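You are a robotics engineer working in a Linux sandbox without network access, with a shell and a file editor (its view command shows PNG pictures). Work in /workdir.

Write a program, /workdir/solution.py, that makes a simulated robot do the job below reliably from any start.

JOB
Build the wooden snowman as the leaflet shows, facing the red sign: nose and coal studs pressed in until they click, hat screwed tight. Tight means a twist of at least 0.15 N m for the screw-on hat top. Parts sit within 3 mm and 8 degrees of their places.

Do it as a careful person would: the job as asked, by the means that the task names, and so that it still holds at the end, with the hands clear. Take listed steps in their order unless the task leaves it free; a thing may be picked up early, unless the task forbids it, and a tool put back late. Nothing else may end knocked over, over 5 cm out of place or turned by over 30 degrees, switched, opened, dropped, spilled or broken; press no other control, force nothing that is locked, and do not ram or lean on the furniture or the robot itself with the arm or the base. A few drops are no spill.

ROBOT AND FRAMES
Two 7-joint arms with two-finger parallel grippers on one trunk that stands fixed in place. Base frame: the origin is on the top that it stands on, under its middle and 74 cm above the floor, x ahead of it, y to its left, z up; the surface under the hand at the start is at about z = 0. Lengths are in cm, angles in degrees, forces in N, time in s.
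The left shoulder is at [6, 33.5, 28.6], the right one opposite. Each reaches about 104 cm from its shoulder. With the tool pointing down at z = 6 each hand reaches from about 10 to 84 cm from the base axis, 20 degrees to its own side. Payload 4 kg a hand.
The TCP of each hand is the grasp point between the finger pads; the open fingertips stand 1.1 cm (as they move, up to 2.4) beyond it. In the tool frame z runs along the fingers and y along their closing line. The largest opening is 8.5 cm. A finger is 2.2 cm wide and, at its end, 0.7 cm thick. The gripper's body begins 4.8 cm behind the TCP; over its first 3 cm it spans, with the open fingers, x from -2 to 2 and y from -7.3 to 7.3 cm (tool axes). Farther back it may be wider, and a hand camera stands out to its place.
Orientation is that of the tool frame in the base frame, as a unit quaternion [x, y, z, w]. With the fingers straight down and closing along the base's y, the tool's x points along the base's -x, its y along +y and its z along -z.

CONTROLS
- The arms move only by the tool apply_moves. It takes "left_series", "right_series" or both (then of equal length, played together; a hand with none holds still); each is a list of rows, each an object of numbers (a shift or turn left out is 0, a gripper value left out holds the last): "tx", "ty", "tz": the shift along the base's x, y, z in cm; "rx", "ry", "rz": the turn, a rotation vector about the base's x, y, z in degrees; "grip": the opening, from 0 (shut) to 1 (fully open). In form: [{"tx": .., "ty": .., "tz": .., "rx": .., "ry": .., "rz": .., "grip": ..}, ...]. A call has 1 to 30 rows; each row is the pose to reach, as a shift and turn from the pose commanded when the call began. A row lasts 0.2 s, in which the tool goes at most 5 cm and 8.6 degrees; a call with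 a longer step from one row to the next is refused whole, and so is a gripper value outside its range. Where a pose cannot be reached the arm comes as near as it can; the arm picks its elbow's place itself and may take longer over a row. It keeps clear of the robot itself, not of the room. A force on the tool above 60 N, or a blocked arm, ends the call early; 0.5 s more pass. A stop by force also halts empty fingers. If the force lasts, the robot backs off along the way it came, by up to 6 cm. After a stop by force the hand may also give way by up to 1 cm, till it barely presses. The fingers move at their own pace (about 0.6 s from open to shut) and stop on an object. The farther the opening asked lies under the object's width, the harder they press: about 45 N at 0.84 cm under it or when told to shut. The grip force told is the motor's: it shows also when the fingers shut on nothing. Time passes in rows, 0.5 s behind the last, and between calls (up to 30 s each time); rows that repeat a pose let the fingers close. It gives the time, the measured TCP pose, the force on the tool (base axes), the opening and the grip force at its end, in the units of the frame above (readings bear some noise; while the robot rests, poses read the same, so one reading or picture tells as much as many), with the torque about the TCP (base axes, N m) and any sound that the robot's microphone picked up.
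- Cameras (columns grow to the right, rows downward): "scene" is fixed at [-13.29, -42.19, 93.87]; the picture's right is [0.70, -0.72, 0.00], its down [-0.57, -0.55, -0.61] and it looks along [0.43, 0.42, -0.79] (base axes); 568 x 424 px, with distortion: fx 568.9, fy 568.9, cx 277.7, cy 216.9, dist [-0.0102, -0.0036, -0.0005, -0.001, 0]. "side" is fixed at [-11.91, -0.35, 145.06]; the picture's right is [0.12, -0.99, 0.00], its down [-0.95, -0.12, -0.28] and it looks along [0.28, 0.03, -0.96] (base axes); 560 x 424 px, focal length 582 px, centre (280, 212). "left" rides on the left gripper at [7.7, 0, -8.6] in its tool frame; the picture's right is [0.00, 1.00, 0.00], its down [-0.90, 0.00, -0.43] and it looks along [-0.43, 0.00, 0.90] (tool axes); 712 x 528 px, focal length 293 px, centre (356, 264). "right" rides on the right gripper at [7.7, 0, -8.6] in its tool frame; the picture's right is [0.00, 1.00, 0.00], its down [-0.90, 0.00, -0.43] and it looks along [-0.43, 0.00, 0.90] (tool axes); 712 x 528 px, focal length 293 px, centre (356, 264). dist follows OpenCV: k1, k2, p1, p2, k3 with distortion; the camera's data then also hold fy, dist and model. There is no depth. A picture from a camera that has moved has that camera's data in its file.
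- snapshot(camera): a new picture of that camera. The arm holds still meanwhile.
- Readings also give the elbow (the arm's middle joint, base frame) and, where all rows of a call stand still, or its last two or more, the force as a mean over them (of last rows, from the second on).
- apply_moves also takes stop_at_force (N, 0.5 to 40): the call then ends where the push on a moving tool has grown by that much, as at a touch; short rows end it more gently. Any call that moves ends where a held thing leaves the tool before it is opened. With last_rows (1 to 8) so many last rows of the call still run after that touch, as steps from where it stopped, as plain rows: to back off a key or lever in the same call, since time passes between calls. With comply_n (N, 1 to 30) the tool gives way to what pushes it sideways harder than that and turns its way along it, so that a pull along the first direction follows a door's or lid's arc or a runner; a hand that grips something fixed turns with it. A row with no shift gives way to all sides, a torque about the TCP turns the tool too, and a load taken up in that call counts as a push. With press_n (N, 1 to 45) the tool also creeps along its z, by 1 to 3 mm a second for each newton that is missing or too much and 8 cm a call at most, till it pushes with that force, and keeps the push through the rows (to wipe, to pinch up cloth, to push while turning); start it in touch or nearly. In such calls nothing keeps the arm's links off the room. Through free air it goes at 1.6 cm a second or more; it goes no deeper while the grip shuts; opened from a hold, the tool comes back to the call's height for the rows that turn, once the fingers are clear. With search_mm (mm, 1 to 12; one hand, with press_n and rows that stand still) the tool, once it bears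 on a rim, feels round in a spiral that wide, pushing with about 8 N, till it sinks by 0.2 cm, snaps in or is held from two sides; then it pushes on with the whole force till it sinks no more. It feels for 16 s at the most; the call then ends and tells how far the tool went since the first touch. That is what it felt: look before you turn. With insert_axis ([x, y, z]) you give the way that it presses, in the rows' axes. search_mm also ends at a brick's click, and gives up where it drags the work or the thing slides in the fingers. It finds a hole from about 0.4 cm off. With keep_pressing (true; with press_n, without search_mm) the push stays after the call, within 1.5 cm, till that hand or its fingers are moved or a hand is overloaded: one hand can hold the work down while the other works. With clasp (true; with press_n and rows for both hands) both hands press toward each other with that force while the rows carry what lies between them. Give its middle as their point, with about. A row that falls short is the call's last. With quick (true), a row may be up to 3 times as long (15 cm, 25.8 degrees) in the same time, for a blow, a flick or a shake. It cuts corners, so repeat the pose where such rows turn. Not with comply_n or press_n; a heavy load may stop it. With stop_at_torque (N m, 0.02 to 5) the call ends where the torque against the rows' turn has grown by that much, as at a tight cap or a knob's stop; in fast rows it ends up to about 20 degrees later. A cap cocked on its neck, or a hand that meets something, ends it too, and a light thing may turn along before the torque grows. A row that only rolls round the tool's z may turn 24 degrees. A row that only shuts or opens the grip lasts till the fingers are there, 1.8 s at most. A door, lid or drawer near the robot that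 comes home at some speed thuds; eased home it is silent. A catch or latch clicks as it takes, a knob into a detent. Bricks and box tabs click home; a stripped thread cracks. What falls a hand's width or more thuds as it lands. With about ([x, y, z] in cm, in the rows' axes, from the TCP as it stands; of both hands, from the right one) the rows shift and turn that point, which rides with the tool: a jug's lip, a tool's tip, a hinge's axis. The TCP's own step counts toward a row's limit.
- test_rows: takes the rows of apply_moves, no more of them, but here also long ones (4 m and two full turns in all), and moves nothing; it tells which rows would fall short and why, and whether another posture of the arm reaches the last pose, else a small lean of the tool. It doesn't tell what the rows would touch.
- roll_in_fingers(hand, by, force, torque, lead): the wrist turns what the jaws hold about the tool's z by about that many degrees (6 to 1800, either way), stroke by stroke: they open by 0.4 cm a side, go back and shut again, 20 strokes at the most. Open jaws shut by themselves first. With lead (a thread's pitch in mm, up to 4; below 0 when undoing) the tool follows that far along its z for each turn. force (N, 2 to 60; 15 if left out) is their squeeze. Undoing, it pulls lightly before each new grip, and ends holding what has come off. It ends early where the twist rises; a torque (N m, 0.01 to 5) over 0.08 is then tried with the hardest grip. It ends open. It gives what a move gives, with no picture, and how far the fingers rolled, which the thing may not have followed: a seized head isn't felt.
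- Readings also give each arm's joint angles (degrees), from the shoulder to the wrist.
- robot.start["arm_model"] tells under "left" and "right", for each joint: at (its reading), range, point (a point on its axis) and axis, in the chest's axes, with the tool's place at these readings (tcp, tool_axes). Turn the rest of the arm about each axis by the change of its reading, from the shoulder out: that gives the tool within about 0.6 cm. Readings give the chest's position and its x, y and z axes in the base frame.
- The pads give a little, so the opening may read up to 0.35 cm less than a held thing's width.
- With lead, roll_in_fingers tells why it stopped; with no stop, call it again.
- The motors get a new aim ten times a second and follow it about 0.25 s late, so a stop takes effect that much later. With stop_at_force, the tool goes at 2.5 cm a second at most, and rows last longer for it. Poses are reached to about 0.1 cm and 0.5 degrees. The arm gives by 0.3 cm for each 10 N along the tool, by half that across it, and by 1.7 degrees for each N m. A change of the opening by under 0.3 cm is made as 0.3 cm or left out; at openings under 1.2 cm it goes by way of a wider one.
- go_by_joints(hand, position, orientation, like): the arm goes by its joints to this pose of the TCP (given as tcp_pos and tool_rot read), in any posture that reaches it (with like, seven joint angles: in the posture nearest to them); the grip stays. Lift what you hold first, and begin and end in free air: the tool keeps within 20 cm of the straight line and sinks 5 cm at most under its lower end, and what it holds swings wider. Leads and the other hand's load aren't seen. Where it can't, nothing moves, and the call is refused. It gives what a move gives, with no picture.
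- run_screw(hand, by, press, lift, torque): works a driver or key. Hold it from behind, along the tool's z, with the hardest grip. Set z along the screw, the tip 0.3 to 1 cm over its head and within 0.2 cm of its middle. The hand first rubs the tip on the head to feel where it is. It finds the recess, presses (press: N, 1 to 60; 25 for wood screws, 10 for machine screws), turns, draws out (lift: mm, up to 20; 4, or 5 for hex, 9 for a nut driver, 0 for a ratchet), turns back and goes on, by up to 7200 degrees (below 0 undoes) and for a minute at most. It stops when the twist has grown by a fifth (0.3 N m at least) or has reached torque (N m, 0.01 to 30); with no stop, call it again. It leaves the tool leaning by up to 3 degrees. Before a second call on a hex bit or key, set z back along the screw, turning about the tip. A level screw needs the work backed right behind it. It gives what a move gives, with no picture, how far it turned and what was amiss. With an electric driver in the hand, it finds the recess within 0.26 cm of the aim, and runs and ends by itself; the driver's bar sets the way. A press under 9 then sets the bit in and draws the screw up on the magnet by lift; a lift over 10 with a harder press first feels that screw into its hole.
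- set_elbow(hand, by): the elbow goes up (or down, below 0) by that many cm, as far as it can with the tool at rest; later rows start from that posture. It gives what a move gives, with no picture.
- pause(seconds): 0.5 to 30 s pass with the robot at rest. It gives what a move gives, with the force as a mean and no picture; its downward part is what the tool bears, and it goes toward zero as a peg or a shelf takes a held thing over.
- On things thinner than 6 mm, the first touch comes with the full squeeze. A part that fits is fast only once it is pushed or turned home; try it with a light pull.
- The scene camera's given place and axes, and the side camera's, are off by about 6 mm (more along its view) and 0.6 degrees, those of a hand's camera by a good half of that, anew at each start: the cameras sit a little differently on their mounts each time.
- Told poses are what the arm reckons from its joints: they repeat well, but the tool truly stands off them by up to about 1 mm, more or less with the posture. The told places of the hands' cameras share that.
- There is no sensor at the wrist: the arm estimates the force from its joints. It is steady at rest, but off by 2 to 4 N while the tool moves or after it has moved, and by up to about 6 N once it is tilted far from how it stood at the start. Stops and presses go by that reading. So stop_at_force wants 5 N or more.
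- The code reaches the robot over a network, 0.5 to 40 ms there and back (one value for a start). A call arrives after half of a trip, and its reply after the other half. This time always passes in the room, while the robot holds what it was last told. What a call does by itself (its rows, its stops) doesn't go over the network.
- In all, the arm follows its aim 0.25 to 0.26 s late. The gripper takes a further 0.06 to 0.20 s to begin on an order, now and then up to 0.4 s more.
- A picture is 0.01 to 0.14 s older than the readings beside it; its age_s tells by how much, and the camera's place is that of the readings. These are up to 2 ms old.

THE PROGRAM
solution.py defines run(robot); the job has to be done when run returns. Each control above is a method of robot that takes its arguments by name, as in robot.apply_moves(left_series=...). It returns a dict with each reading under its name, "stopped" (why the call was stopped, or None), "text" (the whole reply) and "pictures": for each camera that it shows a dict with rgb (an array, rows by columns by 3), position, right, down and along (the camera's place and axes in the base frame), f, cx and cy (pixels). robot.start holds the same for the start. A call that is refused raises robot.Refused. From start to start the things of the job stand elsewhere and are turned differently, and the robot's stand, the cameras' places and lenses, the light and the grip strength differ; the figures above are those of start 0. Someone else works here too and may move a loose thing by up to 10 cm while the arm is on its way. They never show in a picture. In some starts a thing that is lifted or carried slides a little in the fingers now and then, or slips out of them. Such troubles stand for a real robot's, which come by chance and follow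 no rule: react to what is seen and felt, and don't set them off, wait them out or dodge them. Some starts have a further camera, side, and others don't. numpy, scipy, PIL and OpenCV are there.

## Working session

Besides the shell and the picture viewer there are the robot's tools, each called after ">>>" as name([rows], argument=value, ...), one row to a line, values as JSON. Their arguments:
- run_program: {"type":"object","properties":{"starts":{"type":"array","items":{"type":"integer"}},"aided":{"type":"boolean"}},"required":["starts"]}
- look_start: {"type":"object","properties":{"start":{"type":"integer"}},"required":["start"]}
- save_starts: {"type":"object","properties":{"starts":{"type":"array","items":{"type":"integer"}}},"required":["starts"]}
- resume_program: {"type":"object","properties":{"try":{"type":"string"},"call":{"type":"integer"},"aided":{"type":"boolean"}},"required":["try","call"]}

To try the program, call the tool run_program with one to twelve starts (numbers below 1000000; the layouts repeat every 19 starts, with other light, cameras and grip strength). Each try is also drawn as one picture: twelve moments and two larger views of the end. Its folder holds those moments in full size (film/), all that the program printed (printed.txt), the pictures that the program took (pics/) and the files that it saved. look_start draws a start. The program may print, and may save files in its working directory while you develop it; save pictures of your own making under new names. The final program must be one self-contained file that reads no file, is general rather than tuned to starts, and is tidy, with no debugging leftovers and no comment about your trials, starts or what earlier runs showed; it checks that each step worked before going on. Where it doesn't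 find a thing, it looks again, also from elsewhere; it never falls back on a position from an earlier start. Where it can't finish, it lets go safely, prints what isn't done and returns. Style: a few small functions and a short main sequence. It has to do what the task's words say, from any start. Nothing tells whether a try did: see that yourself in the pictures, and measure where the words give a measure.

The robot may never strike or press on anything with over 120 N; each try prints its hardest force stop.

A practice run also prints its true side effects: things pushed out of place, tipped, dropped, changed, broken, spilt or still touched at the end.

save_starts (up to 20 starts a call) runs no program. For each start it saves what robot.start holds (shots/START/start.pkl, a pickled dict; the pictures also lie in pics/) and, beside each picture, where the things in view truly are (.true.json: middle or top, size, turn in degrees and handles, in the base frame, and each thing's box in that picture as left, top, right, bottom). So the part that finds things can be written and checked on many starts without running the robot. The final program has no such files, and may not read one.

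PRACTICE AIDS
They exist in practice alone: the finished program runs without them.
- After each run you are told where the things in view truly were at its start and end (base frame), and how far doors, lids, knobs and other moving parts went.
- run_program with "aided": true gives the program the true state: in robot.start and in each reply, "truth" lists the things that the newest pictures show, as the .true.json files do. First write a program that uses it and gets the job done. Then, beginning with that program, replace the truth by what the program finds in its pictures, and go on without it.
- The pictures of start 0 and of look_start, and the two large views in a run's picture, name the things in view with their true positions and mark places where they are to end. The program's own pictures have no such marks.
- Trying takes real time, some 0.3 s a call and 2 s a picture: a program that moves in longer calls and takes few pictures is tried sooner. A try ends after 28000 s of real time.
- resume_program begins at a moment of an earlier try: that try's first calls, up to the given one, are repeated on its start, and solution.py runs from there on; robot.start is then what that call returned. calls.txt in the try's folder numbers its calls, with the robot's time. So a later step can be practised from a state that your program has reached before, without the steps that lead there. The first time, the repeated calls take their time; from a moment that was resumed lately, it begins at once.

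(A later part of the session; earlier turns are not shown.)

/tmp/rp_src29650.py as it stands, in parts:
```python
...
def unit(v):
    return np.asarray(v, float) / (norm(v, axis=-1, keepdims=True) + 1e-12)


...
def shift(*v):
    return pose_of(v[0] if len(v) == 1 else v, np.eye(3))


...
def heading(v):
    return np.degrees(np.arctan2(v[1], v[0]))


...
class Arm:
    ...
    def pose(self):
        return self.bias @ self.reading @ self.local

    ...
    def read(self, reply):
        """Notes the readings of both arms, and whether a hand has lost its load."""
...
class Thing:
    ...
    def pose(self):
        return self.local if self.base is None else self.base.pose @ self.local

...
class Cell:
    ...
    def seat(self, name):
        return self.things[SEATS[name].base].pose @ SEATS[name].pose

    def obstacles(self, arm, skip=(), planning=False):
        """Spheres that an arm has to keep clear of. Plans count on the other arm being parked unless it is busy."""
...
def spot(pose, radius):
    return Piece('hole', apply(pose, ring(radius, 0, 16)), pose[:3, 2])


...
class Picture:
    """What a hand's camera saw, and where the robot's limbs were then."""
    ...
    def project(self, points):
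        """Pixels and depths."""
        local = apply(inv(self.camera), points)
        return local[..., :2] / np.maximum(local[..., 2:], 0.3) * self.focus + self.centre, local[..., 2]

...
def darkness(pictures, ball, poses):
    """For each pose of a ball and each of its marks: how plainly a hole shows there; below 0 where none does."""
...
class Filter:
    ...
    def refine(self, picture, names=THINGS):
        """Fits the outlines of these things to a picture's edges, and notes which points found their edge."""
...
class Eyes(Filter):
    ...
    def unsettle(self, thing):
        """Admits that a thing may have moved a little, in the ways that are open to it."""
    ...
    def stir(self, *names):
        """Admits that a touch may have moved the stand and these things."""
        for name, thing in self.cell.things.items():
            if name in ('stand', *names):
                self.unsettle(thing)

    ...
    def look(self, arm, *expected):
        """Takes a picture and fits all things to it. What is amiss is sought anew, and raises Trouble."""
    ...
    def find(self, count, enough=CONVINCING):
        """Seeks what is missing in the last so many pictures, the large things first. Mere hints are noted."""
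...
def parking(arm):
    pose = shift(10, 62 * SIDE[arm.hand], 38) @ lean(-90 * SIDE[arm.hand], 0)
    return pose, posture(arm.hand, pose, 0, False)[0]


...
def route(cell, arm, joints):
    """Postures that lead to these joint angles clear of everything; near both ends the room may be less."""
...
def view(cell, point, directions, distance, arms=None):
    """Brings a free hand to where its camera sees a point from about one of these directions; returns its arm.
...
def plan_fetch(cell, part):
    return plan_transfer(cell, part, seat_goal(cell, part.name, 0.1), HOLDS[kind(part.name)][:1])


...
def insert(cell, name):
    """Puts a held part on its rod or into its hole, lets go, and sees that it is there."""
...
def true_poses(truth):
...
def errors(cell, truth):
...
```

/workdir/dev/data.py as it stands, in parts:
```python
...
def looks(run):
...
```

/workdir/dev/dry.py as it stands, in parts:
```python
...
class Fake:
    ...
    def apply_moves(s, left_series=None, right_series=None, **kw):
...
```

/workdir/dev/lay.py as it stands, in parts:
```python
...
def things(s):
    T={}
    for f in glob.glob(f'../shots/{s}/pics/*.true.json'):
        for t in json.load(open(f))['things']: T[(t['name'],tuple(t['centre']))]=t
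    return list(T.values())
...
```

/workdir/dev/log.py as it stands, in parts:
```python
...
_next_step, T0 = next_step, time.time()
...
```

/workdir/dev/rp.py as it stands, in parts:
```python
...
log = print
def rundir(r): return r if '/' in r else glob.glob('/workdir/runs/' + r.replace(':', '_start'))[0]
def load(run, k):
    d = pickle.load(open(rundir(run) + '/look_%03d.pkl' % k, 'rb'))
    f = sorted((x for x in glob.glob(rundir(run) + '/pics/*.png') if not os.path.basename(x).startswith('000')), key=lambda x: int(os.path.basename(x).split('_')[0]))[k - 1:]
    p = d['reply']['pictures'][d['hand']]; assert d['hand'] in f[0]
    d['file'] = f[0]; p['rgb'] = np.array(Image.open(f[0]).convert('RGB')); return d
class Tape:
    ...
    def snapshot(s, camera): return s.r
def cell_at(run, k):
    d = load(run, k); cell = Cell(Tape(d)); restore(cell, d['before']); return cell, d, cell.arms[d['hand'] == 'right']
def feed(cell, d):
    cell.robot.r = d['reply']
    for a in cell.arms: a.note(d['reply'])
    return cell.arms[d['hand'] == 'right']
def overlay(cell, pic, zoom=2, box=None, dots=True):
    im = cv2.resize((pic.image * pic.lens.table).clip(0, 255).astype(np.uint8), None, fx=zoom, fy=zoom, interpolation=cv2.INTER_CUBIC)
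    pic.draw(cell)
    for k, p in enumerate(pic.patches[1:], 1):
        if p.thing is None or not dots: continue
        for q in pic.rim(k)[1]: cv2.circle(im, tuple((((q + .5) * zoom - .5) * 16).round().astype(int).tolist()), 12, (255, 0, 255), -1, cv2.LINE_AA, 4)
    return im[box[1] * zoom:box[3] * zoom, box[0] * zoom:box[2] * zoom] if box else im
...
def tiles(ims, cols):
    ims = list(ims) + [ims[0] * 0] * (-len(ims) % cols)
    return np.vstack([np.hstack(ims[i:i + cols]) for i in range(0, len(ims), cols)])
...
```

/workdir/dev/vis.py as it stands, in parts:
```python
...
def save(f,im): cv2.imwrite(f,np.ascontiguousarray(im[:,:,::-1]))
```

```bash
cd /workdir; F() { grep -v '^\[[0-9]*\] [0-9]*s' runs/022_start$1/log.txt | cut -c1-200; }; F 309 | grep -A2000 '>> fetch hat' | grep -v 'way to look' | grep -v 'None 0' | grep -v 'see stud' | cut -c1-150 | head -130; echo ====; F 304 | head -60 | grep -v 'way to look' 
```

```text
>> fetch hat
   plan hat [ 54.   -29.14   0.  ] [31.88  6.98 18.27] ('right', 0.94, 'h', 1.6, 'tilt 0', 'cam', 'low') 0.5s
>> take hat
   way to the hat right 0.94 z [-0. -0. -1.] x [ 0.  1. -0.]
[827] look 134 right hat
     see hat * 1 0.71 0.14 50 1.00
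     err hat[-0.14  0.1   0.  ]0
!! take the hat does not lie as it seemed to
>> fetch hat
   plan hat [ 54.86 -28.8    0.  ] [31.88  6.98 18.27] ('right', 0.99, 'h', 1.6, 'tilt 0', 'cam', 'low') 0.5s
>> take hat
   way to the hat right 0.99 z [ 0.  0. -1.] x [-0.5  -0.87 -0.  ]
[833] look 135 right hat
     see hat * 1 0.80 0.09 50 0.96
     err hat[-0.08  0.15  0.  ]0
>> insert hat
   way to the place of the hat right 0.93 z [-0.    0.01 -1.  ] x [ 0.55 -0.83 -0.01]
[851] look 136 left stand
     refit leaflet 0.26
     see stand * 1 0.97 0.00 175 0.96
     see leaflet  1 0.70 0.22 36 0.42
     err stand[0.03 0.13 0.02]0 hat*[ 0.08 -0.13 -0.11]-1
[852] look 137 right
     err hat*[-0.   -0.01 -0.16]1
[854] look 138 left stand
     refit leaflet 0.34
     see stand * 1 0.98 0.00 175 0.93
     see leaflet  0 0.81 0.10 16 0.44
     err stand[0.02 0.07 0.02]-0 hat*[-0.05  0.04 -0.17]-2
[855] look 139 right
     err hat*[-0.06  0.07 -0.2 ]-2
[857] look 140 left stand
     refit leaflet 0.31
     see stand * 1 0.97 0.00 175 0.94
     err stand[0.01 0.05 0.02]-0 hat*[-0.05  0.1  -0.19]-2
[858] look 141 right
     err hat*[-0.05  0.07 -0.18]-2
[861] look 142 left
     refit leaflet 0.27
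     see leaflet  1 0.38 0.33 44 0.36
     err hat*[-0.01 -0.   -0.24]-2
   offset [ 0.   -0.03  0.76] 0.3
>> hold_stand
   way to hold the stand left -0.66 z [ 0.14  0.73 -0.67] x [0.13 0.66 0.74]
   tree search
!! hold_stand there is no free way for the left arm
>> insert hat
   way to the place of the hat right 0.96 z [-0.03  0.03 -1.  ] x [ 0.75 -0.66 -0.04]
[873] look 143 left stand
     refit leaflet 0.31
     see stand * 1 0.97 0.00 151 0.96
     err stand[-0.02  0.11  0.02]0 hat*[ 0.01 -0.01 -0.07]-0
[874] look 144 right
     err hat*[-0.   -0.03 -0.13]1
[876] look 145 left stand
     refit leaflet 0.36
     see stand * 1 0.97 0.00 148 0.97
     see leaflet  1 0.72 0.16 89 0.17
     err stand[-0.01  0.05  0.02]0 hat*[-0.04  0.01 -0.12]-1
[877] look 146 right
     err hat*[-0.02  0.02 -0.13]0
[879] look 147 left stand
     refit leaflet 0.30
     see stand * 1 0.97 0.00 141 0.96
     see leaflet  1 0.72 0.16 102 0.15
     err stand[-0.01  0.04  0.02]0 hat*[-0.01 -0.01 -0.13]-1
[880] look 148 right
     err hat*[-0.01 -0.   -0.13]-1
[883] look 149 left
     refit leaflet 0.18
     see leaflet  1 0.75 0.16 90 0.26
     err hat*[-0.01 -0.08  0.  ]-1
   offset [-0.   -0.06  0.8 ] 0.3
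>> hold_stand
   way to hold the stand left -0.73 z [ 0.7   0.25 -0.67] x [0.63 0.22 0.74]
   tree search
!! hold_stand there is no free way for the left arm
>> insert hat
   way to the place of the hat right 1.02 z [-0.02 -0.01 -1.  ] x [ 0.98  0.2  -0.02]
[898] look 150 left stand
     refit hat 0.36
     see stand * 0 0.78 0.01 19 1.00
     err stand[-0.13  0.    0.02]0 hat*[ 0.   -0.02 -0.1 ]-0
[899] look 151 right
     refit leaflet 0.11
     see leaflet  0 0.42 0.43 17 0.24
     err hat*[-0.02 -0.02 -0.1 ]-0
[901] look 152 left stand
     see stand * 0 0.75 0.01 19 0.95
     err stand[-0.08  0.03  0.02]-1 hat*[ 0.05 -0.04 -0.04]-1
[902] look 153 right
     refit leaflet 0.00
     err hat*[ 0.08 -0.04 -0.05]-1
[904] look 154 left stand
     see stand * 0 0.77 0.00 19 0.95
     err stand[-0.07  0.02  0.02]-1 hat*[ 0.06 -0.06 -0.11]-1
[905] look 155 right
     err hat*[-0.03 -0.06 -0.09]-1
[908] look 156 left
     err hat*[ 0.03 -0.06 -0.02]0
   offset [-0.04 -0.06  0.78] 0.1
>> hold_stand
   way to hold the stand left 0.91 z [-0.15 -0.73 -0.67] x [-0.14 -0.66  0.74]
>> screw_tight hat
   way to the hat left 1.07 z [-0.  0. -1.] x [ 0.48 -0.88 -0.  ]
>> hold_stand
   way to hold the stand right 0.7 z [-0.23  0.71 -0.67] x [-0.21  0.63  0.74]
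[945] look 157 left hat
     see hat * 1 0.74 0.03 44 1.00
     err hat[ 0.01 -0.02 -0.03]0
[964] look 158 left hat
     refit leaflet 0.25
     see hat * 1 0.82 0.00 44 0.95
     err hat[ 0.   -0.02 -0.09]0
>> fetch stud1
>> set_aside stud1
   plan stud1 [ 20.32 -10.58   0.75] [29.83  6.36  4.52] ('right', 0.47, 'h', 2.3, 'tilt 90', 'cam', 'high') 0.2s
   plan stud1 [ 26.44 -10.79   0.75] [29.83  6.36  4.52] ('right', 0.46, 'h', 2.3, 'tilt 90', 'cam', 'high') 0.2s
   plan stud1 [ 16.75 -11.53   1.1 ] [29.83  6.36  4.52] ('right', 0.45, 'h', 2.3, 'tilt 90', 'cam', 'high') 0.4s
   plan stud1 [ 22.9  -12.93   1.1 ] [29.83  6.36  4.52] ('right', 0.52, 'h', 2.3, 'tilt 90', 'cam', 'high') 0.3s
   plan stud1 [22.96 -9.91  1.6 ] [29.83  6.36  4.52] ('right', 0.52, 'h', 2.3, 'tilt 90', 'cam', 'high') 0.2s
>> nudge stud1
   way to get at the stud right 1.43 z [-0.35  0.35 -0.87] x [ 0.61 -0.61 -0.5 ]
[971] look 159 right stud1
     err stud1[-0.06  0.16 -0.05]2
!! set_aside the stud could not be gripped as it lay
>> search stud1
>> survey
[979] look 160 right
     refit leaflet 0.21
====
>> search stand
>> survey
[5] look 1 left
[8] look 2 left
[11] look 3 left
[18] look 4 right
[21] look 5 right
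[24] look 6 right
   locate stand 0.6
   locate board 11.8
   locate leaflet 14.0
   locate big 6.5
   locate middle 6.9
   locate head 5.9
   locate big 6.5
   locate head 5.9
   locate head 5.9
   locate brim 5.6 -0.3 -0.5 3.6
   locate scarf 5.2 3.3
   locate hat 5.7 4.1
   locate tree 5.4 2.7 2.2
   locate broom 2.8 0.7
   locate twig1 4.5 0.3
   locate twig2 4.2 0.3
   locate nose 4.9 3.8 0.8
   locate stud1 4.2 3.6 1.8
   locate stud2 2.7 2.2 1.0
!! search the stand is not in sight
>> search stand
>> survey
[27] look 7 right
     err stud1[ 0.05  0.13 -0.03]-9 stud2[ 0.05  0.04 -0.04]-6
[32] look 8 right
     err stud1[ 0.03  0.1  -0.04]-9 stud2[ 0.01  0.   -0.04]-6
[35] look 9 right
     err stud1[ 0.01  0.06 -0.04]-9 stud2[-0.03 -0.01  0.01]-6
[42] look 10 left
     err stud1[ 0.01  0.05 -0.03]-9 stud2[-0.03 -0.01  0.  ]-6
[45] look 11 left
     err stud1[ 0.01  0.05 -0.04]-9 stud2[-0.03 -0.01  0.  ]-6
[48] look 12 left
     err stud1[ 0.02  0.04 -0.04]-9 stud2[-0.03 -0.01  0.01]-6
   locate stand 8.9
>> set_up stand
>> set_aside big
   plan big [ 25.   -24.     0.05] [15.44 -8.28  1.95] ('left', 0.61, 'h', 2.7, 'tilt 42', 'cam', 'low') 2.0s
   plan big [26.77  9.95  0.  ] [ 25.   -24.     0.05] ('left', 0.88, 'h', 2.7, 'tilt 42', 'cam', 'low') 0.7s
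>> take big
```

```bash
cd /workdir; cat > solution.py <<'E'
import numpy as np
def run(robot):
    h = 'right' if robot.start['right_gripper_width'] < 3.5 and robot.start['right_tcp_pos'][2] < 5 else 'left'
    def show(tag, m=None):
        r = robot.snapshot(camera=h)
        print(tag, [(t['centre'], t['tilt']) for t in r['truth'] if 'tree' in t['name']], m and (m[h + '_tcp_pos'], m[h + '_contact_force']))
    go = lambda rows: robot.apply_moves(**{h + '_series': rows})
    show('held')
    show('down', go([{'tz': -.2}] * 2))
    go([{'grip': 4.0/8.5}]*2); show('open')
    go([{'tz': 1.2},{'tz': 2.4},{'tz': 3.5},{'tz': 3.5}]); show('up')
E
```

```text
(no output)
```

>>> resume_program(try="022_start309", call=44, aided=true)

```text
start 309: the program ran to its end; ended at 113 s after 7 calls; force stops 0; side effects: none; picture: runs/024_start309/film.png
truly, at the start (base frame, cm): snowman stand middle [21.4, -6.1, 9.3], turned 4.0 degrees; big snowball middle [17.0, 7.6, 2.7], turned -72.0 degrees; middle snowball middle [31.9, 20.1, 2.3], turned -88.0 degrees; snowman head middle [21.8, 16.6, 1.9], turned -67.0 degrees; knitted scarf ring middle [12.0, 23.5, 0.5], turned -151.0 degrees; top hat brim middle [21.5, -36.2, 0.6], turned 115.0 degrees; twig arm middle [38.2, -18.8, 3.5], turned -5.0 degrees; twig arm middle [37.7, -23.7, 3.5], turned -5.0 degrees; little fir tree middle [33.3, 9.9, 3.6], turned 34.0 degrees; toy broom middle [36.7, -34.7, 4.8], turned -95.0 degrees; screw-on hat top middle [55.0, -28.9, 1.2], turned 162.0 degrees; carrot nose middle [23.0, -25.3, 0.6], turned -1.0 degrees; coal stud middle [32.6, -44.4, 0.7], turned -55.0 degrees; coal stud middle [22.3, -18.5, 0.7], turned -132.0 degrees; snowman leaflet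 middle [55.5, 2.0, 13.3], turned -85.0 degrees; peg board middle [34.7, -26.5, 0.9], turned -95.0 degrees
truly, at the end (base frame, cm): snowman stand middle [21.4, -6.1, 9.3], turned 4.0 degrees; big snowball middle [17.0, 7.6, 2.7], turned -72.0 degrees; middle snowball middle [31.9, 20.1, 2.3], turned -88.0 degrees; snowman head middle [21.8, 16.6, 1.9], turned -67.0 degrees; knitted scarf ring middle [12.0, 23.5, 0.5], turned -151.0 degrees; top hat brim middle [21.5, -36.2, 0.6], turned 115.0 degrees; twig arm middle [38.2, -18.8, 3.5], turned -5.0 degrees; twig arm middle [37.7, -23.7, 3.5], turned -5.0 degrees; little fir tree middle [40.1, -9.0, 3.6], turned 12.0 degrees; toy broom middle [36.7, -34.7, 4.8], turned -95.0 degrees; screw-on hat top middle [55.0, -28.9, 1.2], turned 162.0 degrees; carrot nose middle [23.0, -25.3, 0.6], turned -1.0 degrees; coal stud middle [32.6, -44.4, 0.7], turned -55.0 degrees; coal stud middle [22.3, -18.5, 0.7], turned -132.0 degrees; snowman leaflet middle [55.5, 2.0, 13.3], turned -85.0 degrees; peg board middle [34.7, -26.5, 0.9], turned -95.0 degrees
held [([40.0, -9.0, 3.6], 2)] None
down [([40.0, -9.0, 3.6], 1)] ([40.06, -8.94, 3.97], [0.1, 2.7, 2.5])
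open [([40.1, -9.0, 3.6], 0)] None
up [([40.1, -9.0, 3.6], 0)] None
```

>>> resume_program(try="022_start311", call=66, aided=true)

```text
start 311: the program ran to its end; ended at 147 s after 7 calls; force stops 0; side effects: none; picture: runs/025_start311/film.png
truly, at the start (base frame, cm): snowman stand middle [18.6, 2.2, 9.3], turned -85.0 degrees; big snowball middle [23.0, 22.1, 2.7], turned -85.0 degrees; middle snowball middle [40.9, 28.1, 2.3], turned -89.0 degrees; snowman head middle [33.5, 26.4, 1.9], turned -48.0 degrees; knitted scarf ring middle [39.5, 9.6, 0.5], turned 0.0 degrees; top hat brim middle [34.1, -3.6, 0.6], turned -168.0 degrees; twig arm middle [40.7, -12.5, 3.5], turned -15.0 degrees; twig arm middle [39.4, -17.4, 3.5], turned -15.0 degrees; little fir tree middle [42.2, 15.0, 3.6], turned -84.0 degrees; toy broom middle [36.6, -28.0, 4.8], turned -105.0 degrees; screw-on hat top middle [15.0, -13.8, 1.2], turned 142.0 degrees; carrot nose middle [37.7, 3.7, 0.6], turned 107.0 degrees; coal stud middle [32.5, 3.2, 0.7], turned -21.0 degrees; coal stud middle [21.3, -11.1, 0.7], turned -140.0 degrees; snowman leaflet middle [57.9, 8.1, 13.3], turned -91.0 degrees; peg board middle [36.0, -19.6, 0.9], turned -105.0 degrees
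truly, at the end (base frame, cm): snowman stand middle [18.6, 2.2, 9.3], turned -85.0 degrees; big snowball middle [24.9, 32.9, 2.7], turned -85.0 degrees; middle snowball middle [40.9, 28.1, 2.3], turned -89.0 degrees; snowman head middle [33.5, 26.4, 1.9], turned -48.0 degrees; knitted scarf ring middle [39.5, 9.6, 0.5], turned 0.0 degrees; top hat brim middle [34.1, -3.6, 0.6], turned -168.0 degrees; twig arm middle [40.7, -12.5, 3.5], turned -15.0 degrees; twig arm middle [39.4, -17.4, 3.5], turned -15.0 degrees; little fir tree middle [34.1, 38.8, 3.6], turned -39.0 degrees; toy broom middle [36.6, -28.0, 4.8], turned -105.0 degrees; screw-on hat top middle [15.0, -13.8, 1.2], turned 142.0 degrees; carrot nose middle [37.7, 3.7, 0.6], turned 107.0 degrees; coal stud middle [32.5, 3.2, 0.7], turned -21.0 degrees; coal stud middle [21.3, -11.1, 0.7], turned -140.0 degrees; wood paint pot middle [63.5, 43.6, 3.1], turned -65.0 degrees; wood paint pot middle [66.0, 49.8, 3.1], turned -90.0 degrees
held [([33.9, 38.8, 3.7], 2)] None
down [([34.0, 38.8, 3.6], 2)] ([34.04, 38.83, 3.92], [-2.1, -1.4, 3.8])
open [([34.1, 38.8, 3.6], 0)] None
up [([34.1, 38.8, 3.6], 0)] None
```

```bash
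cd /workdir; export OMP_NUM_THREADS=1; python - <<'E'
import sys; sys.path.insert(0,'/workdir/dev')
from rp import *
for s in range(300,312):
    fs=sorted(glob.glob(f'/workdir/runs/022_start{s}/look_*.pkl')); T0={}; out=[]
    for i,f in enumerate(fs):
        d=pickle.load(open(f,'rb'))
        for n,T,t in true_poses(d['reply'].get('truth',[])):
            if n in('leaflet','board'): T0[n]=T
    for i in np.linspace(7,len(fs)-1,5).astype(int):
        d=pickle.load(open(fs[i],'rb')); th=d['before']['things']
        for n in ('leaflet','board'):
            if n in th and n in T0: out.append('%s %.1f/%.0f'%(n[0],norm(th[n][1][:2,3]-T0[n][:2,3]), (heading(th[n][1][:,0])-heading(T0[n][:,0])+90)%180-90))
    print(s,*out)
E
F() { grep -v '^\[[0-9]*\] [0-9]*s' runs/022_start$1/log.txt | cut -c1-200; }; F 304 | grep -B14 -A8 'should be: stand' | grep -v 'way to look';  grep -B22 'missed the' runs/022_start302/log.txt runs/022_start311/log.txt -h | cut -c1-170
```

```text
300 l 0.4/-0 b 0.1/0 l 0.5/-0 b 0.1/0 l 0.5/0 b 0.1/0 l 0.4/0 b 0.1/0 l 0.4/0 b 0.1/0
301 l 0.8/-1 b 0.0/-0 l 0.7/-0 b 0.1/-0 l 0.7/-1 b 0.0/-0 l 0.7/-1 b 0.0/-0 l 0.7/-1 b 0.1/-0
302 l 0.6/-1 b 0.0/0 l 0.3/-1 b 0.1/-0 l 0.2/-0 b 0.1/-0 l 0.2/-0 b 0.1/-0 l 0.3/-0 b 0.1/-0
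303 l 0.6/0 b 0.1/0 l 0.8/0 b 0.1/0 l 0.6/0 b 0.2/0 l 0.6/0 b 0.2/0 l 0.8/-0 b 0.2/0
304 l 0.7/-0 b 0.1/0 l 0.5/-0 b 0.0/0 l 0.5/-0 b 0.1/0 l 0.9/0 b 0.1/0 l 0.8/-0 b 0.1/0
305 l 0.8/-1 b 0.2/-0 l 0.6/-1 b 0.2/-0 l 0.6/-0 b 0.2/-0 l 6.7/-11 b 0.2/-0 l 6.3/-0 b 0.2/-0
306 l 0.4/-0 b 0.1/0 l 0.2/-0 b 0.1/0 l 0.3/0 b 0.1/0 l 0.3/-0 b 0.1/0 l 0.6/0 b 0.0/0
307 l 0.3/-0 b 0.1/-1 l 0.4/-0 b 0.0/-1 l 0.7/-0 b 0.0/-1 l 0.2/-0 b 0.0/-1 l 0.1/-0 b 0.0/-1
308 l 0.3/0 b 0.1/0 l 0.6/0 b 0.1/1 l 0.2/1 b 0.2/1 l 0.2/1 b 0.2/1 l 0.2/1 b 0.2/1
309 l 4.6/2 b 0.1/-0 l 4.7/2 b 0.1/-0 l 4.4/1 b 0.1/-0 l 3.3/23 b 0.1/-0 l 8.8/0 b 0.1/-0
310 l 0.6/-0 b 0.1/-0 l 0.5/-0 b 0.1/-0 l 9.8/1 b 0.1/-0 l 9.1/-1 b 0.1/-0 l 8.2/-2 b 0.1/-0
311 l 0.6/0 b 0.1/0 l 0.8/0 b 0.1/0 l 0.7/0 b 0.2/0 l 0.7/0 b 0.2/0 l 0.3/1 b 0.2/0
   way to put the hat down left 1.04 z [-0. -0. -1.] x [ 0.  1. -0.]
[93] look 16 left hat
     see hat * 1 0.76 0.12 48 1.00
     err hat[0.07 0.09 0.  ]0 stud1[ 0.02  0.04 -0.04]-7 stud2[-0.04 -0.03 -0.03]-5
>> set_up stand
>> set_aside stand
   plan stand [15.51 -8.25  0.  ] [30.   14.    0.05] ('left', 0.86, 'h', 16.5, 'tilt 0', 'cam', 'low') 0.3s
>> take stand
   way to the stand left 0.86 z [-0. -0. -1.] x [ 0.98  0.2  -0.  ]
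[97] look 17 left stand
     refit stand 0.03
     see stand * 1 0.40 0.52 247 0.06
     err stud1[ 0.03  0.04 -0.04]-6 stud2[-0.03 -0.03 -0.03]-5
!! take not where it should be: stand
>> search stand
>> survey
[100] look 18 left
     err stud1[ 0.03  0.04 -0.04]-6 stud2[-0.03 -0.03 -0.03]-5
[103] look 19 left
     err stud1[ 0.03  0.04 -0.04]-6 stud2[-0.03 -0.03 -0.03]-5
[793] 1844s apply r [31.68  7.04  9.9 ] F [-1.6 -2.5 -2.3] w 8.51 [ 16  54  -6 122  89 -61  -5]    
[794] 1846s apply r [33.23  1.65 12.26] F [-2.9 -3.7 -2.5] w 8.51 [ 10  49  -3 123  98 -65  -8]    
[795] look 126 right stud2
     see stud2 * 1 0.60 0.21 18 0.94
     err stud2[ 0.07 -0.03  0.05]-0
>> fetch nose
   plan nose [ 24.37 -13.17   0.76] [30.62  7.77 14.49] ('right', 0.8, 'h', 2.35, 'tilt 104', 'cam', 'high') 0.4s
>> take nose
   way to the nose right 0.8 z [-0.18  0.08 -0.98] x [-0.89  0.41  0.19]
[796] 1848s apply r [33.21  1.67 12.24] F [-2.9 -3.6 -2.5] w 2.69 [ 10  49  -3 123  98 -65  -8]    
[797] 1849s go_by r [34.57 -2.89 14.38] F [-0.3 -2.5 -1.8] w 2.69 [  8  46   5 122 105 -72 -11] dq 2   
[798] 1852s go_by r [ 39.8  -18.95  15.37] F [-2.  -2.1  0.9] w 2.69 [ 21  39  30  99 142 -83 -21] dq 1   
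[799] 1854s go_by r [ 32.03 -14.31  14.8 ] F [-1.9 -3.  -0.9] w 2.69 [ 47  28  38 114 147 -66 -27] dq 1   
[800] 1856s go_by r [ 23.98 -13.01  14.25] F [-1.6 -3.1 -1.4] w 2.69 [ 72  16  44 130 152 -49 -34] dq 2   
[801] 1857s go_by r [ 23.38 -12.74  10.59] F [-2.6 -1.8 -0.7] w 2.69 [ 68  21  38 133 146 -42 -28] dq 1   
[802] look 127 right nose
     see nose * 1 0.86 0.04 43 0.72
     err nose[ 0.15 -0.01  0.07]2
[803] 1859s apply r [ 23.21 -12.72   9.62] F [-3.8 -4.1  0.1] w 2.69 [ 66  23  37 134 143 -40 -25]    
[804] 1863s apply r [ 21.89 -12.12   2.73] F [-0.2 -2.4 -2. ] w 2.69 [ 58  34  23 138 123 -28  -8] {'stop_at_force': 12}   
[805] 1864s apply r [ 21.88 -12.09   2.75] F [-1.6 -2.4 -1.7] w 2.69 [ 58  34  24 138 124 -28  -9]    
[806] 1865s apply r [ 21.88 -12.1    2.74] F [-1.6 -2.4 -1.7] w 0.0 [ 58  34  24 138 124 -28  -9]    
!! take the fingers missed the nose
--
   way to look there left 0.91 z [-0.68 -0.18 -0.71] x [ 0.68  0.18 -0.71]
[582] 1244s go_by l [34.09 44.82 13.04] F [ 1.1 -3.6 -2.5] w 8.53 [-68  59 -37  92  -5  85 140] dq 1   
[583] 1248s go_by l [35.01 39.54 11.55] F [ 0.  -2.7 -2.9] w 8.53 [-38  53 -18  90  -5  87  68] dq 0   
[584] 1253s go_by l [36.72 34.63 13.34] F [ 0.5 -1.8 -2.4] w 8.53 [-7 46  1 90 -6 89 -4] dq 1   
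[585] look 100 left head
     see head * 1 0.77 0.18 64 0.98
     err head[-0.08 -0.01 -0.05]-0
   orient head 1.78 1.45 0.42
   marks [-0.01  1.45  0.    0.09  0.25]
   plan head [30.88 33.09  0.  ] [29.94 14.16 12.8 ] ('left', 1.0, 'h', 1.85, 'tilt 20', 'cam', 'high') 1.0s
>> take head
   way to the head left 1.0 z [-0.3   0.17 -0.94] x [-0.82  0.47  0.34]
[586] 1260s apply l [36.71 34.64 13.33] F [ 0.6 -1.9 -2.3] w 5.51 [-7 46  1 90 -6 89 -4]    
[587] 1264s go_by l [34.81 32.47 10.93] F [ 0.2 -1.5 -0.2] w 5.51 [ 12  38  16 104  -7  71 -76] dq 1   
[588] 1269s go_by l [33.58 31.51 10.33] F [ 0.9 -0.7  1.2] w 5.51 [  33   31   31  119   -8   53 -147] dq 2   
[589] look 101 left head
     see head * 1 0.94 0.02 67 1.00
     err head[-0.08 -0.03 -0.05]-1
[590] 1270s apply l [33.28 31.81  9.42] F [ 1.3 -2.3  0.2] w 5.51 [  32   32   31  120   -9   51 -146]    
[591] 1274s apply l [31.24 32.98  2.95] F [ 0.1 -0.9  1.2] w 5.51 [  27   39   26  126  -13   37 -143] {'stop_at_force': 12}   
[592] 1275s apply l [31.25 32.98  2.86] F [-0.3 -0.9  0.5] w 5.51 [  27   39   26  126  -13   37 -143]    
[593] 1277s apply l [31.24 32.91  2.85] F [ 0.4 -1.3  0.5] w 0.0 [  27   39   26  126  -13   37 -143]    
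!! take the fingers missed the head
```

```bash
cd /workdir; export OMP_NUM_THREADS=1; F() { grep -v '^\[[0-9]*\] [0-9]*s' runs/022_start$1/log.txt | cut -c1-200; }; F 309 | grep -A200 '>> nudge stud1' | grep 'look \|locate' | grep -v way | tr '\n' ' '; python - <<'E'
import sys; sys.path.insert(0,'/workdir/dev')
from rp import *
ims=[]
for k in (159,160,161,162):
    cell,d,arm=cell_at('022:309',k); pic=Picture(cell,arm,cell.eyes.lenses[arm]); im=overlay(cell,pic,1).copy()
    u=pic.project(np.array([29.7,-46.3,.7]))[0].astype(int); cv2.circle(im,tuple(u.tolist()),15,(255,255,0),1); ims.append(im)
vis.save('/tmp/a.png',tiles(ims,2))
E
```

```text
[971] look 159 right stud1 [979] look 160 right [984] look 161 right [987] look 162 right [994] look 163 left [997] look 164 left [1000] look 165 left    locate stud1 2.4 2.2 1.3 [1003] look 166 left [1006] look 167 left [1011] look 168 left [1018] look 169 right [1023] look 170 right [1026] look 171 right    locate stud1 2.4 2.1 1.2 [1029] look 172 right [1034] look 173 right [1037] look 174 right [1046] look 175 left [1051] look 176 left [1054] look 177 left    locate stud1 2.5 2.2 1.1 
```

View /tmp/a.png

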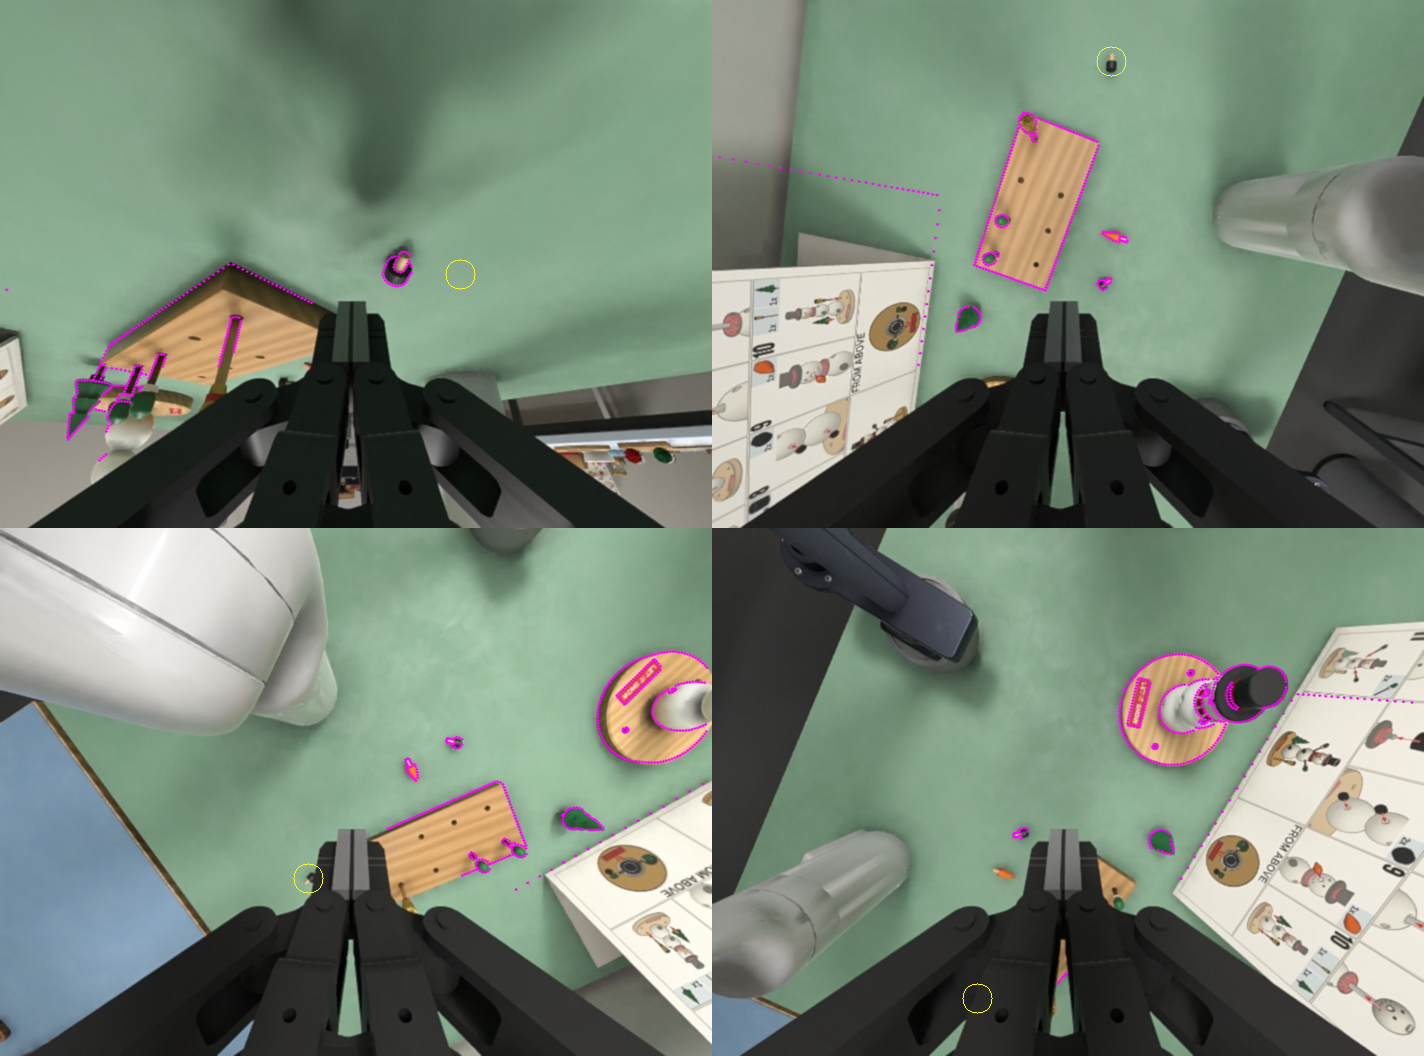

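```bash
cd /workdir/dev; export OMP_NUM_THREADS=1; cat t8.py; /usr/bin/time -v python dry.py 9 2>&1 | grep -i 'maximum res\|sim\|elapsed'; python - <<'E'
import resource, numpy, cv2, scipy.spatial.transform
print(resource.getrusage(0).ru_maxrss/1e3)
E
```

```text
from rp import *
for run in sys.argv[1:]:
    cell,d,arm=cell_at(run,1)
    for k in range(1,7):
        d=load(run,k); cell.eyes.look(feed(cell,d))
    log=lambda *a: print(*a[1:],end=' | ')
    import rp; rp.log=log
    cell.eyes.find(6); print(); print({n:(round(float(norm(e[0])),2),round(float(e[1]))) for n,e in errors(cell,d['reply']['truth']).items()}, cell.eyes.lost)
    for n in ('stud1','nose','hat','twig1','scarf','brim'): print(locate(cell,cell.eyes.pictures[-6:],n,False).pose[:3,3])
    print()
78.952
```

```bash
cd /workdir/dev; export OMP_NUM_THREADS=1; cat > mem.py <<'E'
import resource,sys,tracemalloc
from rp import *
rss=lambda: resource.getrusage(0).ru_maxrss/1e3
import rp; rp.log=lambda *a:None
run='022:304'
cell,d,arm=cell_at(run,1); print('start',rss())
for k in range(1,9):
    d=load(run,k); cell.eyes.look(feed(cell,d))
print('8 pics',rss())
tracemalloc.start(); t=time.time()
cell.eyes.find(6); print('find',rss(),tracemalloc.get_traced_memory()[1]/1e6,time.time()-t); tracemalloc.reset_peak()
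cell,d,arm=cell_at(run,130)
print(len(cell.obstacles(arm)))
class Stop(Exception): pass
def reach(*a): raise Stop
rp.reach=reach; t=time.time()
try: view(cell,np.array([30,14,5]),[-1,0,.5],21)
except Stop: print('view',rss(),tracemalloc.get_traced_memory()[1]/1e6,time.time()-t); tracemalloc.reset_peak()
t=time.time(); plan_fetch(cell,cell.things['tree']); print('plan',rss(),tracemalloc.get_traced_memory()[1]/1e6,time.time()-t); tracemalloc.reset_peak()
t=time.time(); route(cell,cell.arms[1],parking(cell.arms[1])[1]); print('route',rss(),tracemalloc.get_traced_memory()[1]/1e6,time.time()-t); tracemalloc.reset_peak()
E
python mem.py
```

```text
start 87.836
8 pics 321.268
find 337.896 30.068199 45.527796030044556
1188
view 466.516 145.779755 1.367816686630249
plan 466.516 31.159247 3.2365591526031494
route 466.516 14.45099 0.023107528686523438
```

```bash
cd /workdir/dev; export OMP_NUM_THREADS=1; cat > t20.py <<'E'
from rp import *
import rp,re; rp.log=lambda *a:None
for name in BALLS:
    rows=[]
    for s in (303,305,306,308):
        L=open(rundir(f'022:{s}')+'/log.txt').read()
        for k in [int(m) for m in re.findall(r'look (\d+) \w+ '+name+r'\n(?:     .*\n)*   orient',L)][:4]:
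            cell,d,arm=cell_at(f'022:{s}',k); pic=Picture(cell,arm,cell.eyes.lenses[arm]); cell.eyes.refine(pic); ball=cell.things[name]
            if ball.base: continue
            keep=SHAPES[name][2]; r=[]
            for dz in (0,.07,.14,.21,.28):
                SHAPES[name][2]=spot(shift((BALLS[name][1]-dz)*Z),.47); r.append(darkness([pic],ball,ball.pose[None])[0,1])
            SHAPES[name][2]=keep; rows.append([unit(pic.eye-ball.pose[:3,3]-BALLS[name][1]*Z)[2]]+r)
    rows=np.array(rows); print(name); print(rows[np.argsort(rows[:,0])][[0,1,2,len(rows)//2,-1]])
E
python t20.py
```

```text
big
[[0.46 0.12 0.24 0.29 0.27 0.17]
 [0.48 0.11 0.24 0.31 0.29 0.19]
 [0.48 0.14 0.26 0.33 0.3  0.2 ]
 [0.5  0.   0.   0.   0.   0.  ]
 [0.92 0.3  0.3  0.3  0.3  0.3 ]]
middle
[[0.59 0.21 0.37 0.46 0.49 0.44]
 [0.61 0.27 0.4  0.47 0.49 0.46]
 [0.61 0.21 0.37 0.46 0.49 0.46]
 [0.7  0.41 0.46 0.49 0.48 0.45]
 [0.82 0.41 0.43 0.45 0.45 0.45]]
head
[[0.5  0.05 0.22 0.31 0.29 0.18]
 [0.52 0.21 0.36 0.43 0.4  0.27]
 [0.72 0.4  0.45 0.47 0.47 0.46]
 [0.73 0.38 0.41 0.42 0.42 0.41]
 [0.89 0.39 0.39 0.39 0.39 0.39]]
```

```bash
cd /workdir/dev; export OMP_NUM_THREADS=1; cat > t21.py <<'E'
from rp import *
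import rp,re; rp.log=lambda *a:None
def seq(run,name,looks,again):
    cell,d,arm=cell_at(run,looks[0]); out=[]
    for i,k in enumerate(looks[:6]):
        if i: d=load(run,k); arm=feed(cell,d)
        if i in (2,4) and again: cell.eyes.unsettle(cell.things[name])
        if i==4 and SEATS[name].base in BALLS: cell.eyes.stir()
        try: cell.eyes.look(arm)
        except Trouble as e: return None
    E=errors(cell,d['reply']['truth']); b=SEATS[name].base
    if name not in E or b not in E: return None
    e=(E[name][0]-E[b][0])@cell.seat(name)[:3,:3]
    return np.r_[norm(e[:2]),e[2],E[name][1]]
for s in sys.argv[2:]:
    run='022:'+s; L=open(rundir(run)+'/log.txt').read()
    for m in re.finditer(r'>> insert (\w+)\n((?:(?!>> insert|!!).*\n)*?)   offset (.*)',L):
        name=m.group(1); looks=[int(x) for x in re.findall(r'\] look (\d+)',m.group(2))]
        if re.match(sys.argv[1],name): print(s,name,looks[0],seq(run,name,looks,0),seq(run,name,looks,1),m.group(3),flush=True)
E
(python t21.py 'stud|nose|twig' 300 302 303 305 306 > /tmp/a.txt 2>&1 & python t21.py 'stud|nose|twig' 307 308 310 311 >/tmp/b.txt 2>&1; wait); cat /tmp/a.txt /tmp/b.txt
```

```text
300 stud1 101 [ 0.11 -0.12 -2.08] [ 0.22 -0.19 -4.25] [ 0.02 -0.12  0.16] 0.7
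300 stud2 112 [ 0.12 -0.11  0.14] [0.18 0.04 0.08] [ 0.03 -0.07  0.06] 0.9
300 nose 123 [ 0.16 -0.07  0.24] [0.29 0.12 0.4 ] [ 0.04 -0.02 -0.04] 0.3
300 twig1 152 [ 0.02 -0.04  0.02] [ 0.07 -0.01  0.36] [ 0.04 -0.   -0.28] 0.6
300 twig2 161 [ 0.1  -0.11  0.05] [ 0.08 -0.15  0.13] [-0.04 -0.    0.03] 0.5
302 stud1 106 [ 0.05 -0.2   1.42] [ 0.05 -0.17  0.72] [ 0.02  0.05 -0.03] 0.2
302 stud2 117 [0.14 0.03 1.77] [ 0.14 -0.    2.03] [0.04 0.02 0.08] 0.1
302 nose 131 [ 0.19 -0.05 -1.3 ] [ 0.23  0.   -1.09] [0.08 0.11 0.04] 3.1
302 twig1 160 [ 0.05 -0.14  0.19] [ 0.04 -0.15  0.32] [ 0.04 -0.07  0.02] 0.0
302 twig2 169 [ 0.07  0.01 -0.08] [ 0.04 -0.03  0.54] [-0.01  0.02  0.08] 0.1
303 stud1 103 [ 0.06 -0.13 -0.83] [ 0.07 -0.12 -1.03] [-0.05 -0.15  0.12] 0.9
303 stud2 121 [ 0.13 -0.1  -2.02] [ 0.13 -0.11 -2.36] [ 0.   -0.15 -0.03] 0.4
307 stud1 89 [ 0.09 -0.05 -1.01] [ 0.06 -0.01 -0.92] [ 0.04 -0.08  0.29] 0.6
307 stud2 102 [0.06 0.09 1.59] [0.07 0.04 2.09] [-0.01  0.04  0.23] 0.3
307 nose 113 [ 0.21 -0.23  1.  ] [ 0.28 -0.07 -0.43] [ 0.04 -0.05 -0.09] 0.5
307 twig1 142 [ 0.03 -0.02 -0.25] [ 0.07  0.   -0.52] [-0.02 -0.01  0.07] 0.4
307 twig2 151 [ 0.03 -0.13  0.21] [ 0.02 -0.15  0.35] [ 0.01 -0.02  0.08] 0.5
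308 stud1 130 [ 0.05 -0.03  2.07] [ 0.06 -0.02  1.79] [ 0.1  -0.03  0.1 ] 0.6
308 stud2 141 [ 0.1  -0.01  1.07] [0.12 0.05 1.08] [-0.04 -0.12 -0.14] 0.4
308 nose 152 [ 0.18 -0.03  1.84] [0.25 0.04 1.92] [-0.25 -0.05 -0.5 ] 1.6
310 stud1 123 [ 0.04 -0.04  0.76] [ 0.06 -0.04 -0.28] [ 0.02 -0.03 -0.01] 0.6
310 stud2 136 [ 0.03 -0.06  0.15] [ 0.05 -0.07 -0.1 ] [ 0.03 -0.02  0.1 ] 0.3
310 nose 147 [ 0.14 -0.   -0.01] [0.16 0.04 0.12] [ 0.   -0.09  0.23] 0.6
311 stud1 143 [ 0.03 -0.03  0.13] [ 0.08 -0.06 -2.02] [0.07 0.03 0.09] 0.3
311 stud2 154 [ 0.13 -0.03  1.16] [ 0.14 -0.05  1.08] [-0.12 -0.11 -0.08] 0.9
311 nose 165 [0.18 0.03 0.49] [0.3  0.14 0.75] [-0.15 -0.09 -0.25] 0.7
```

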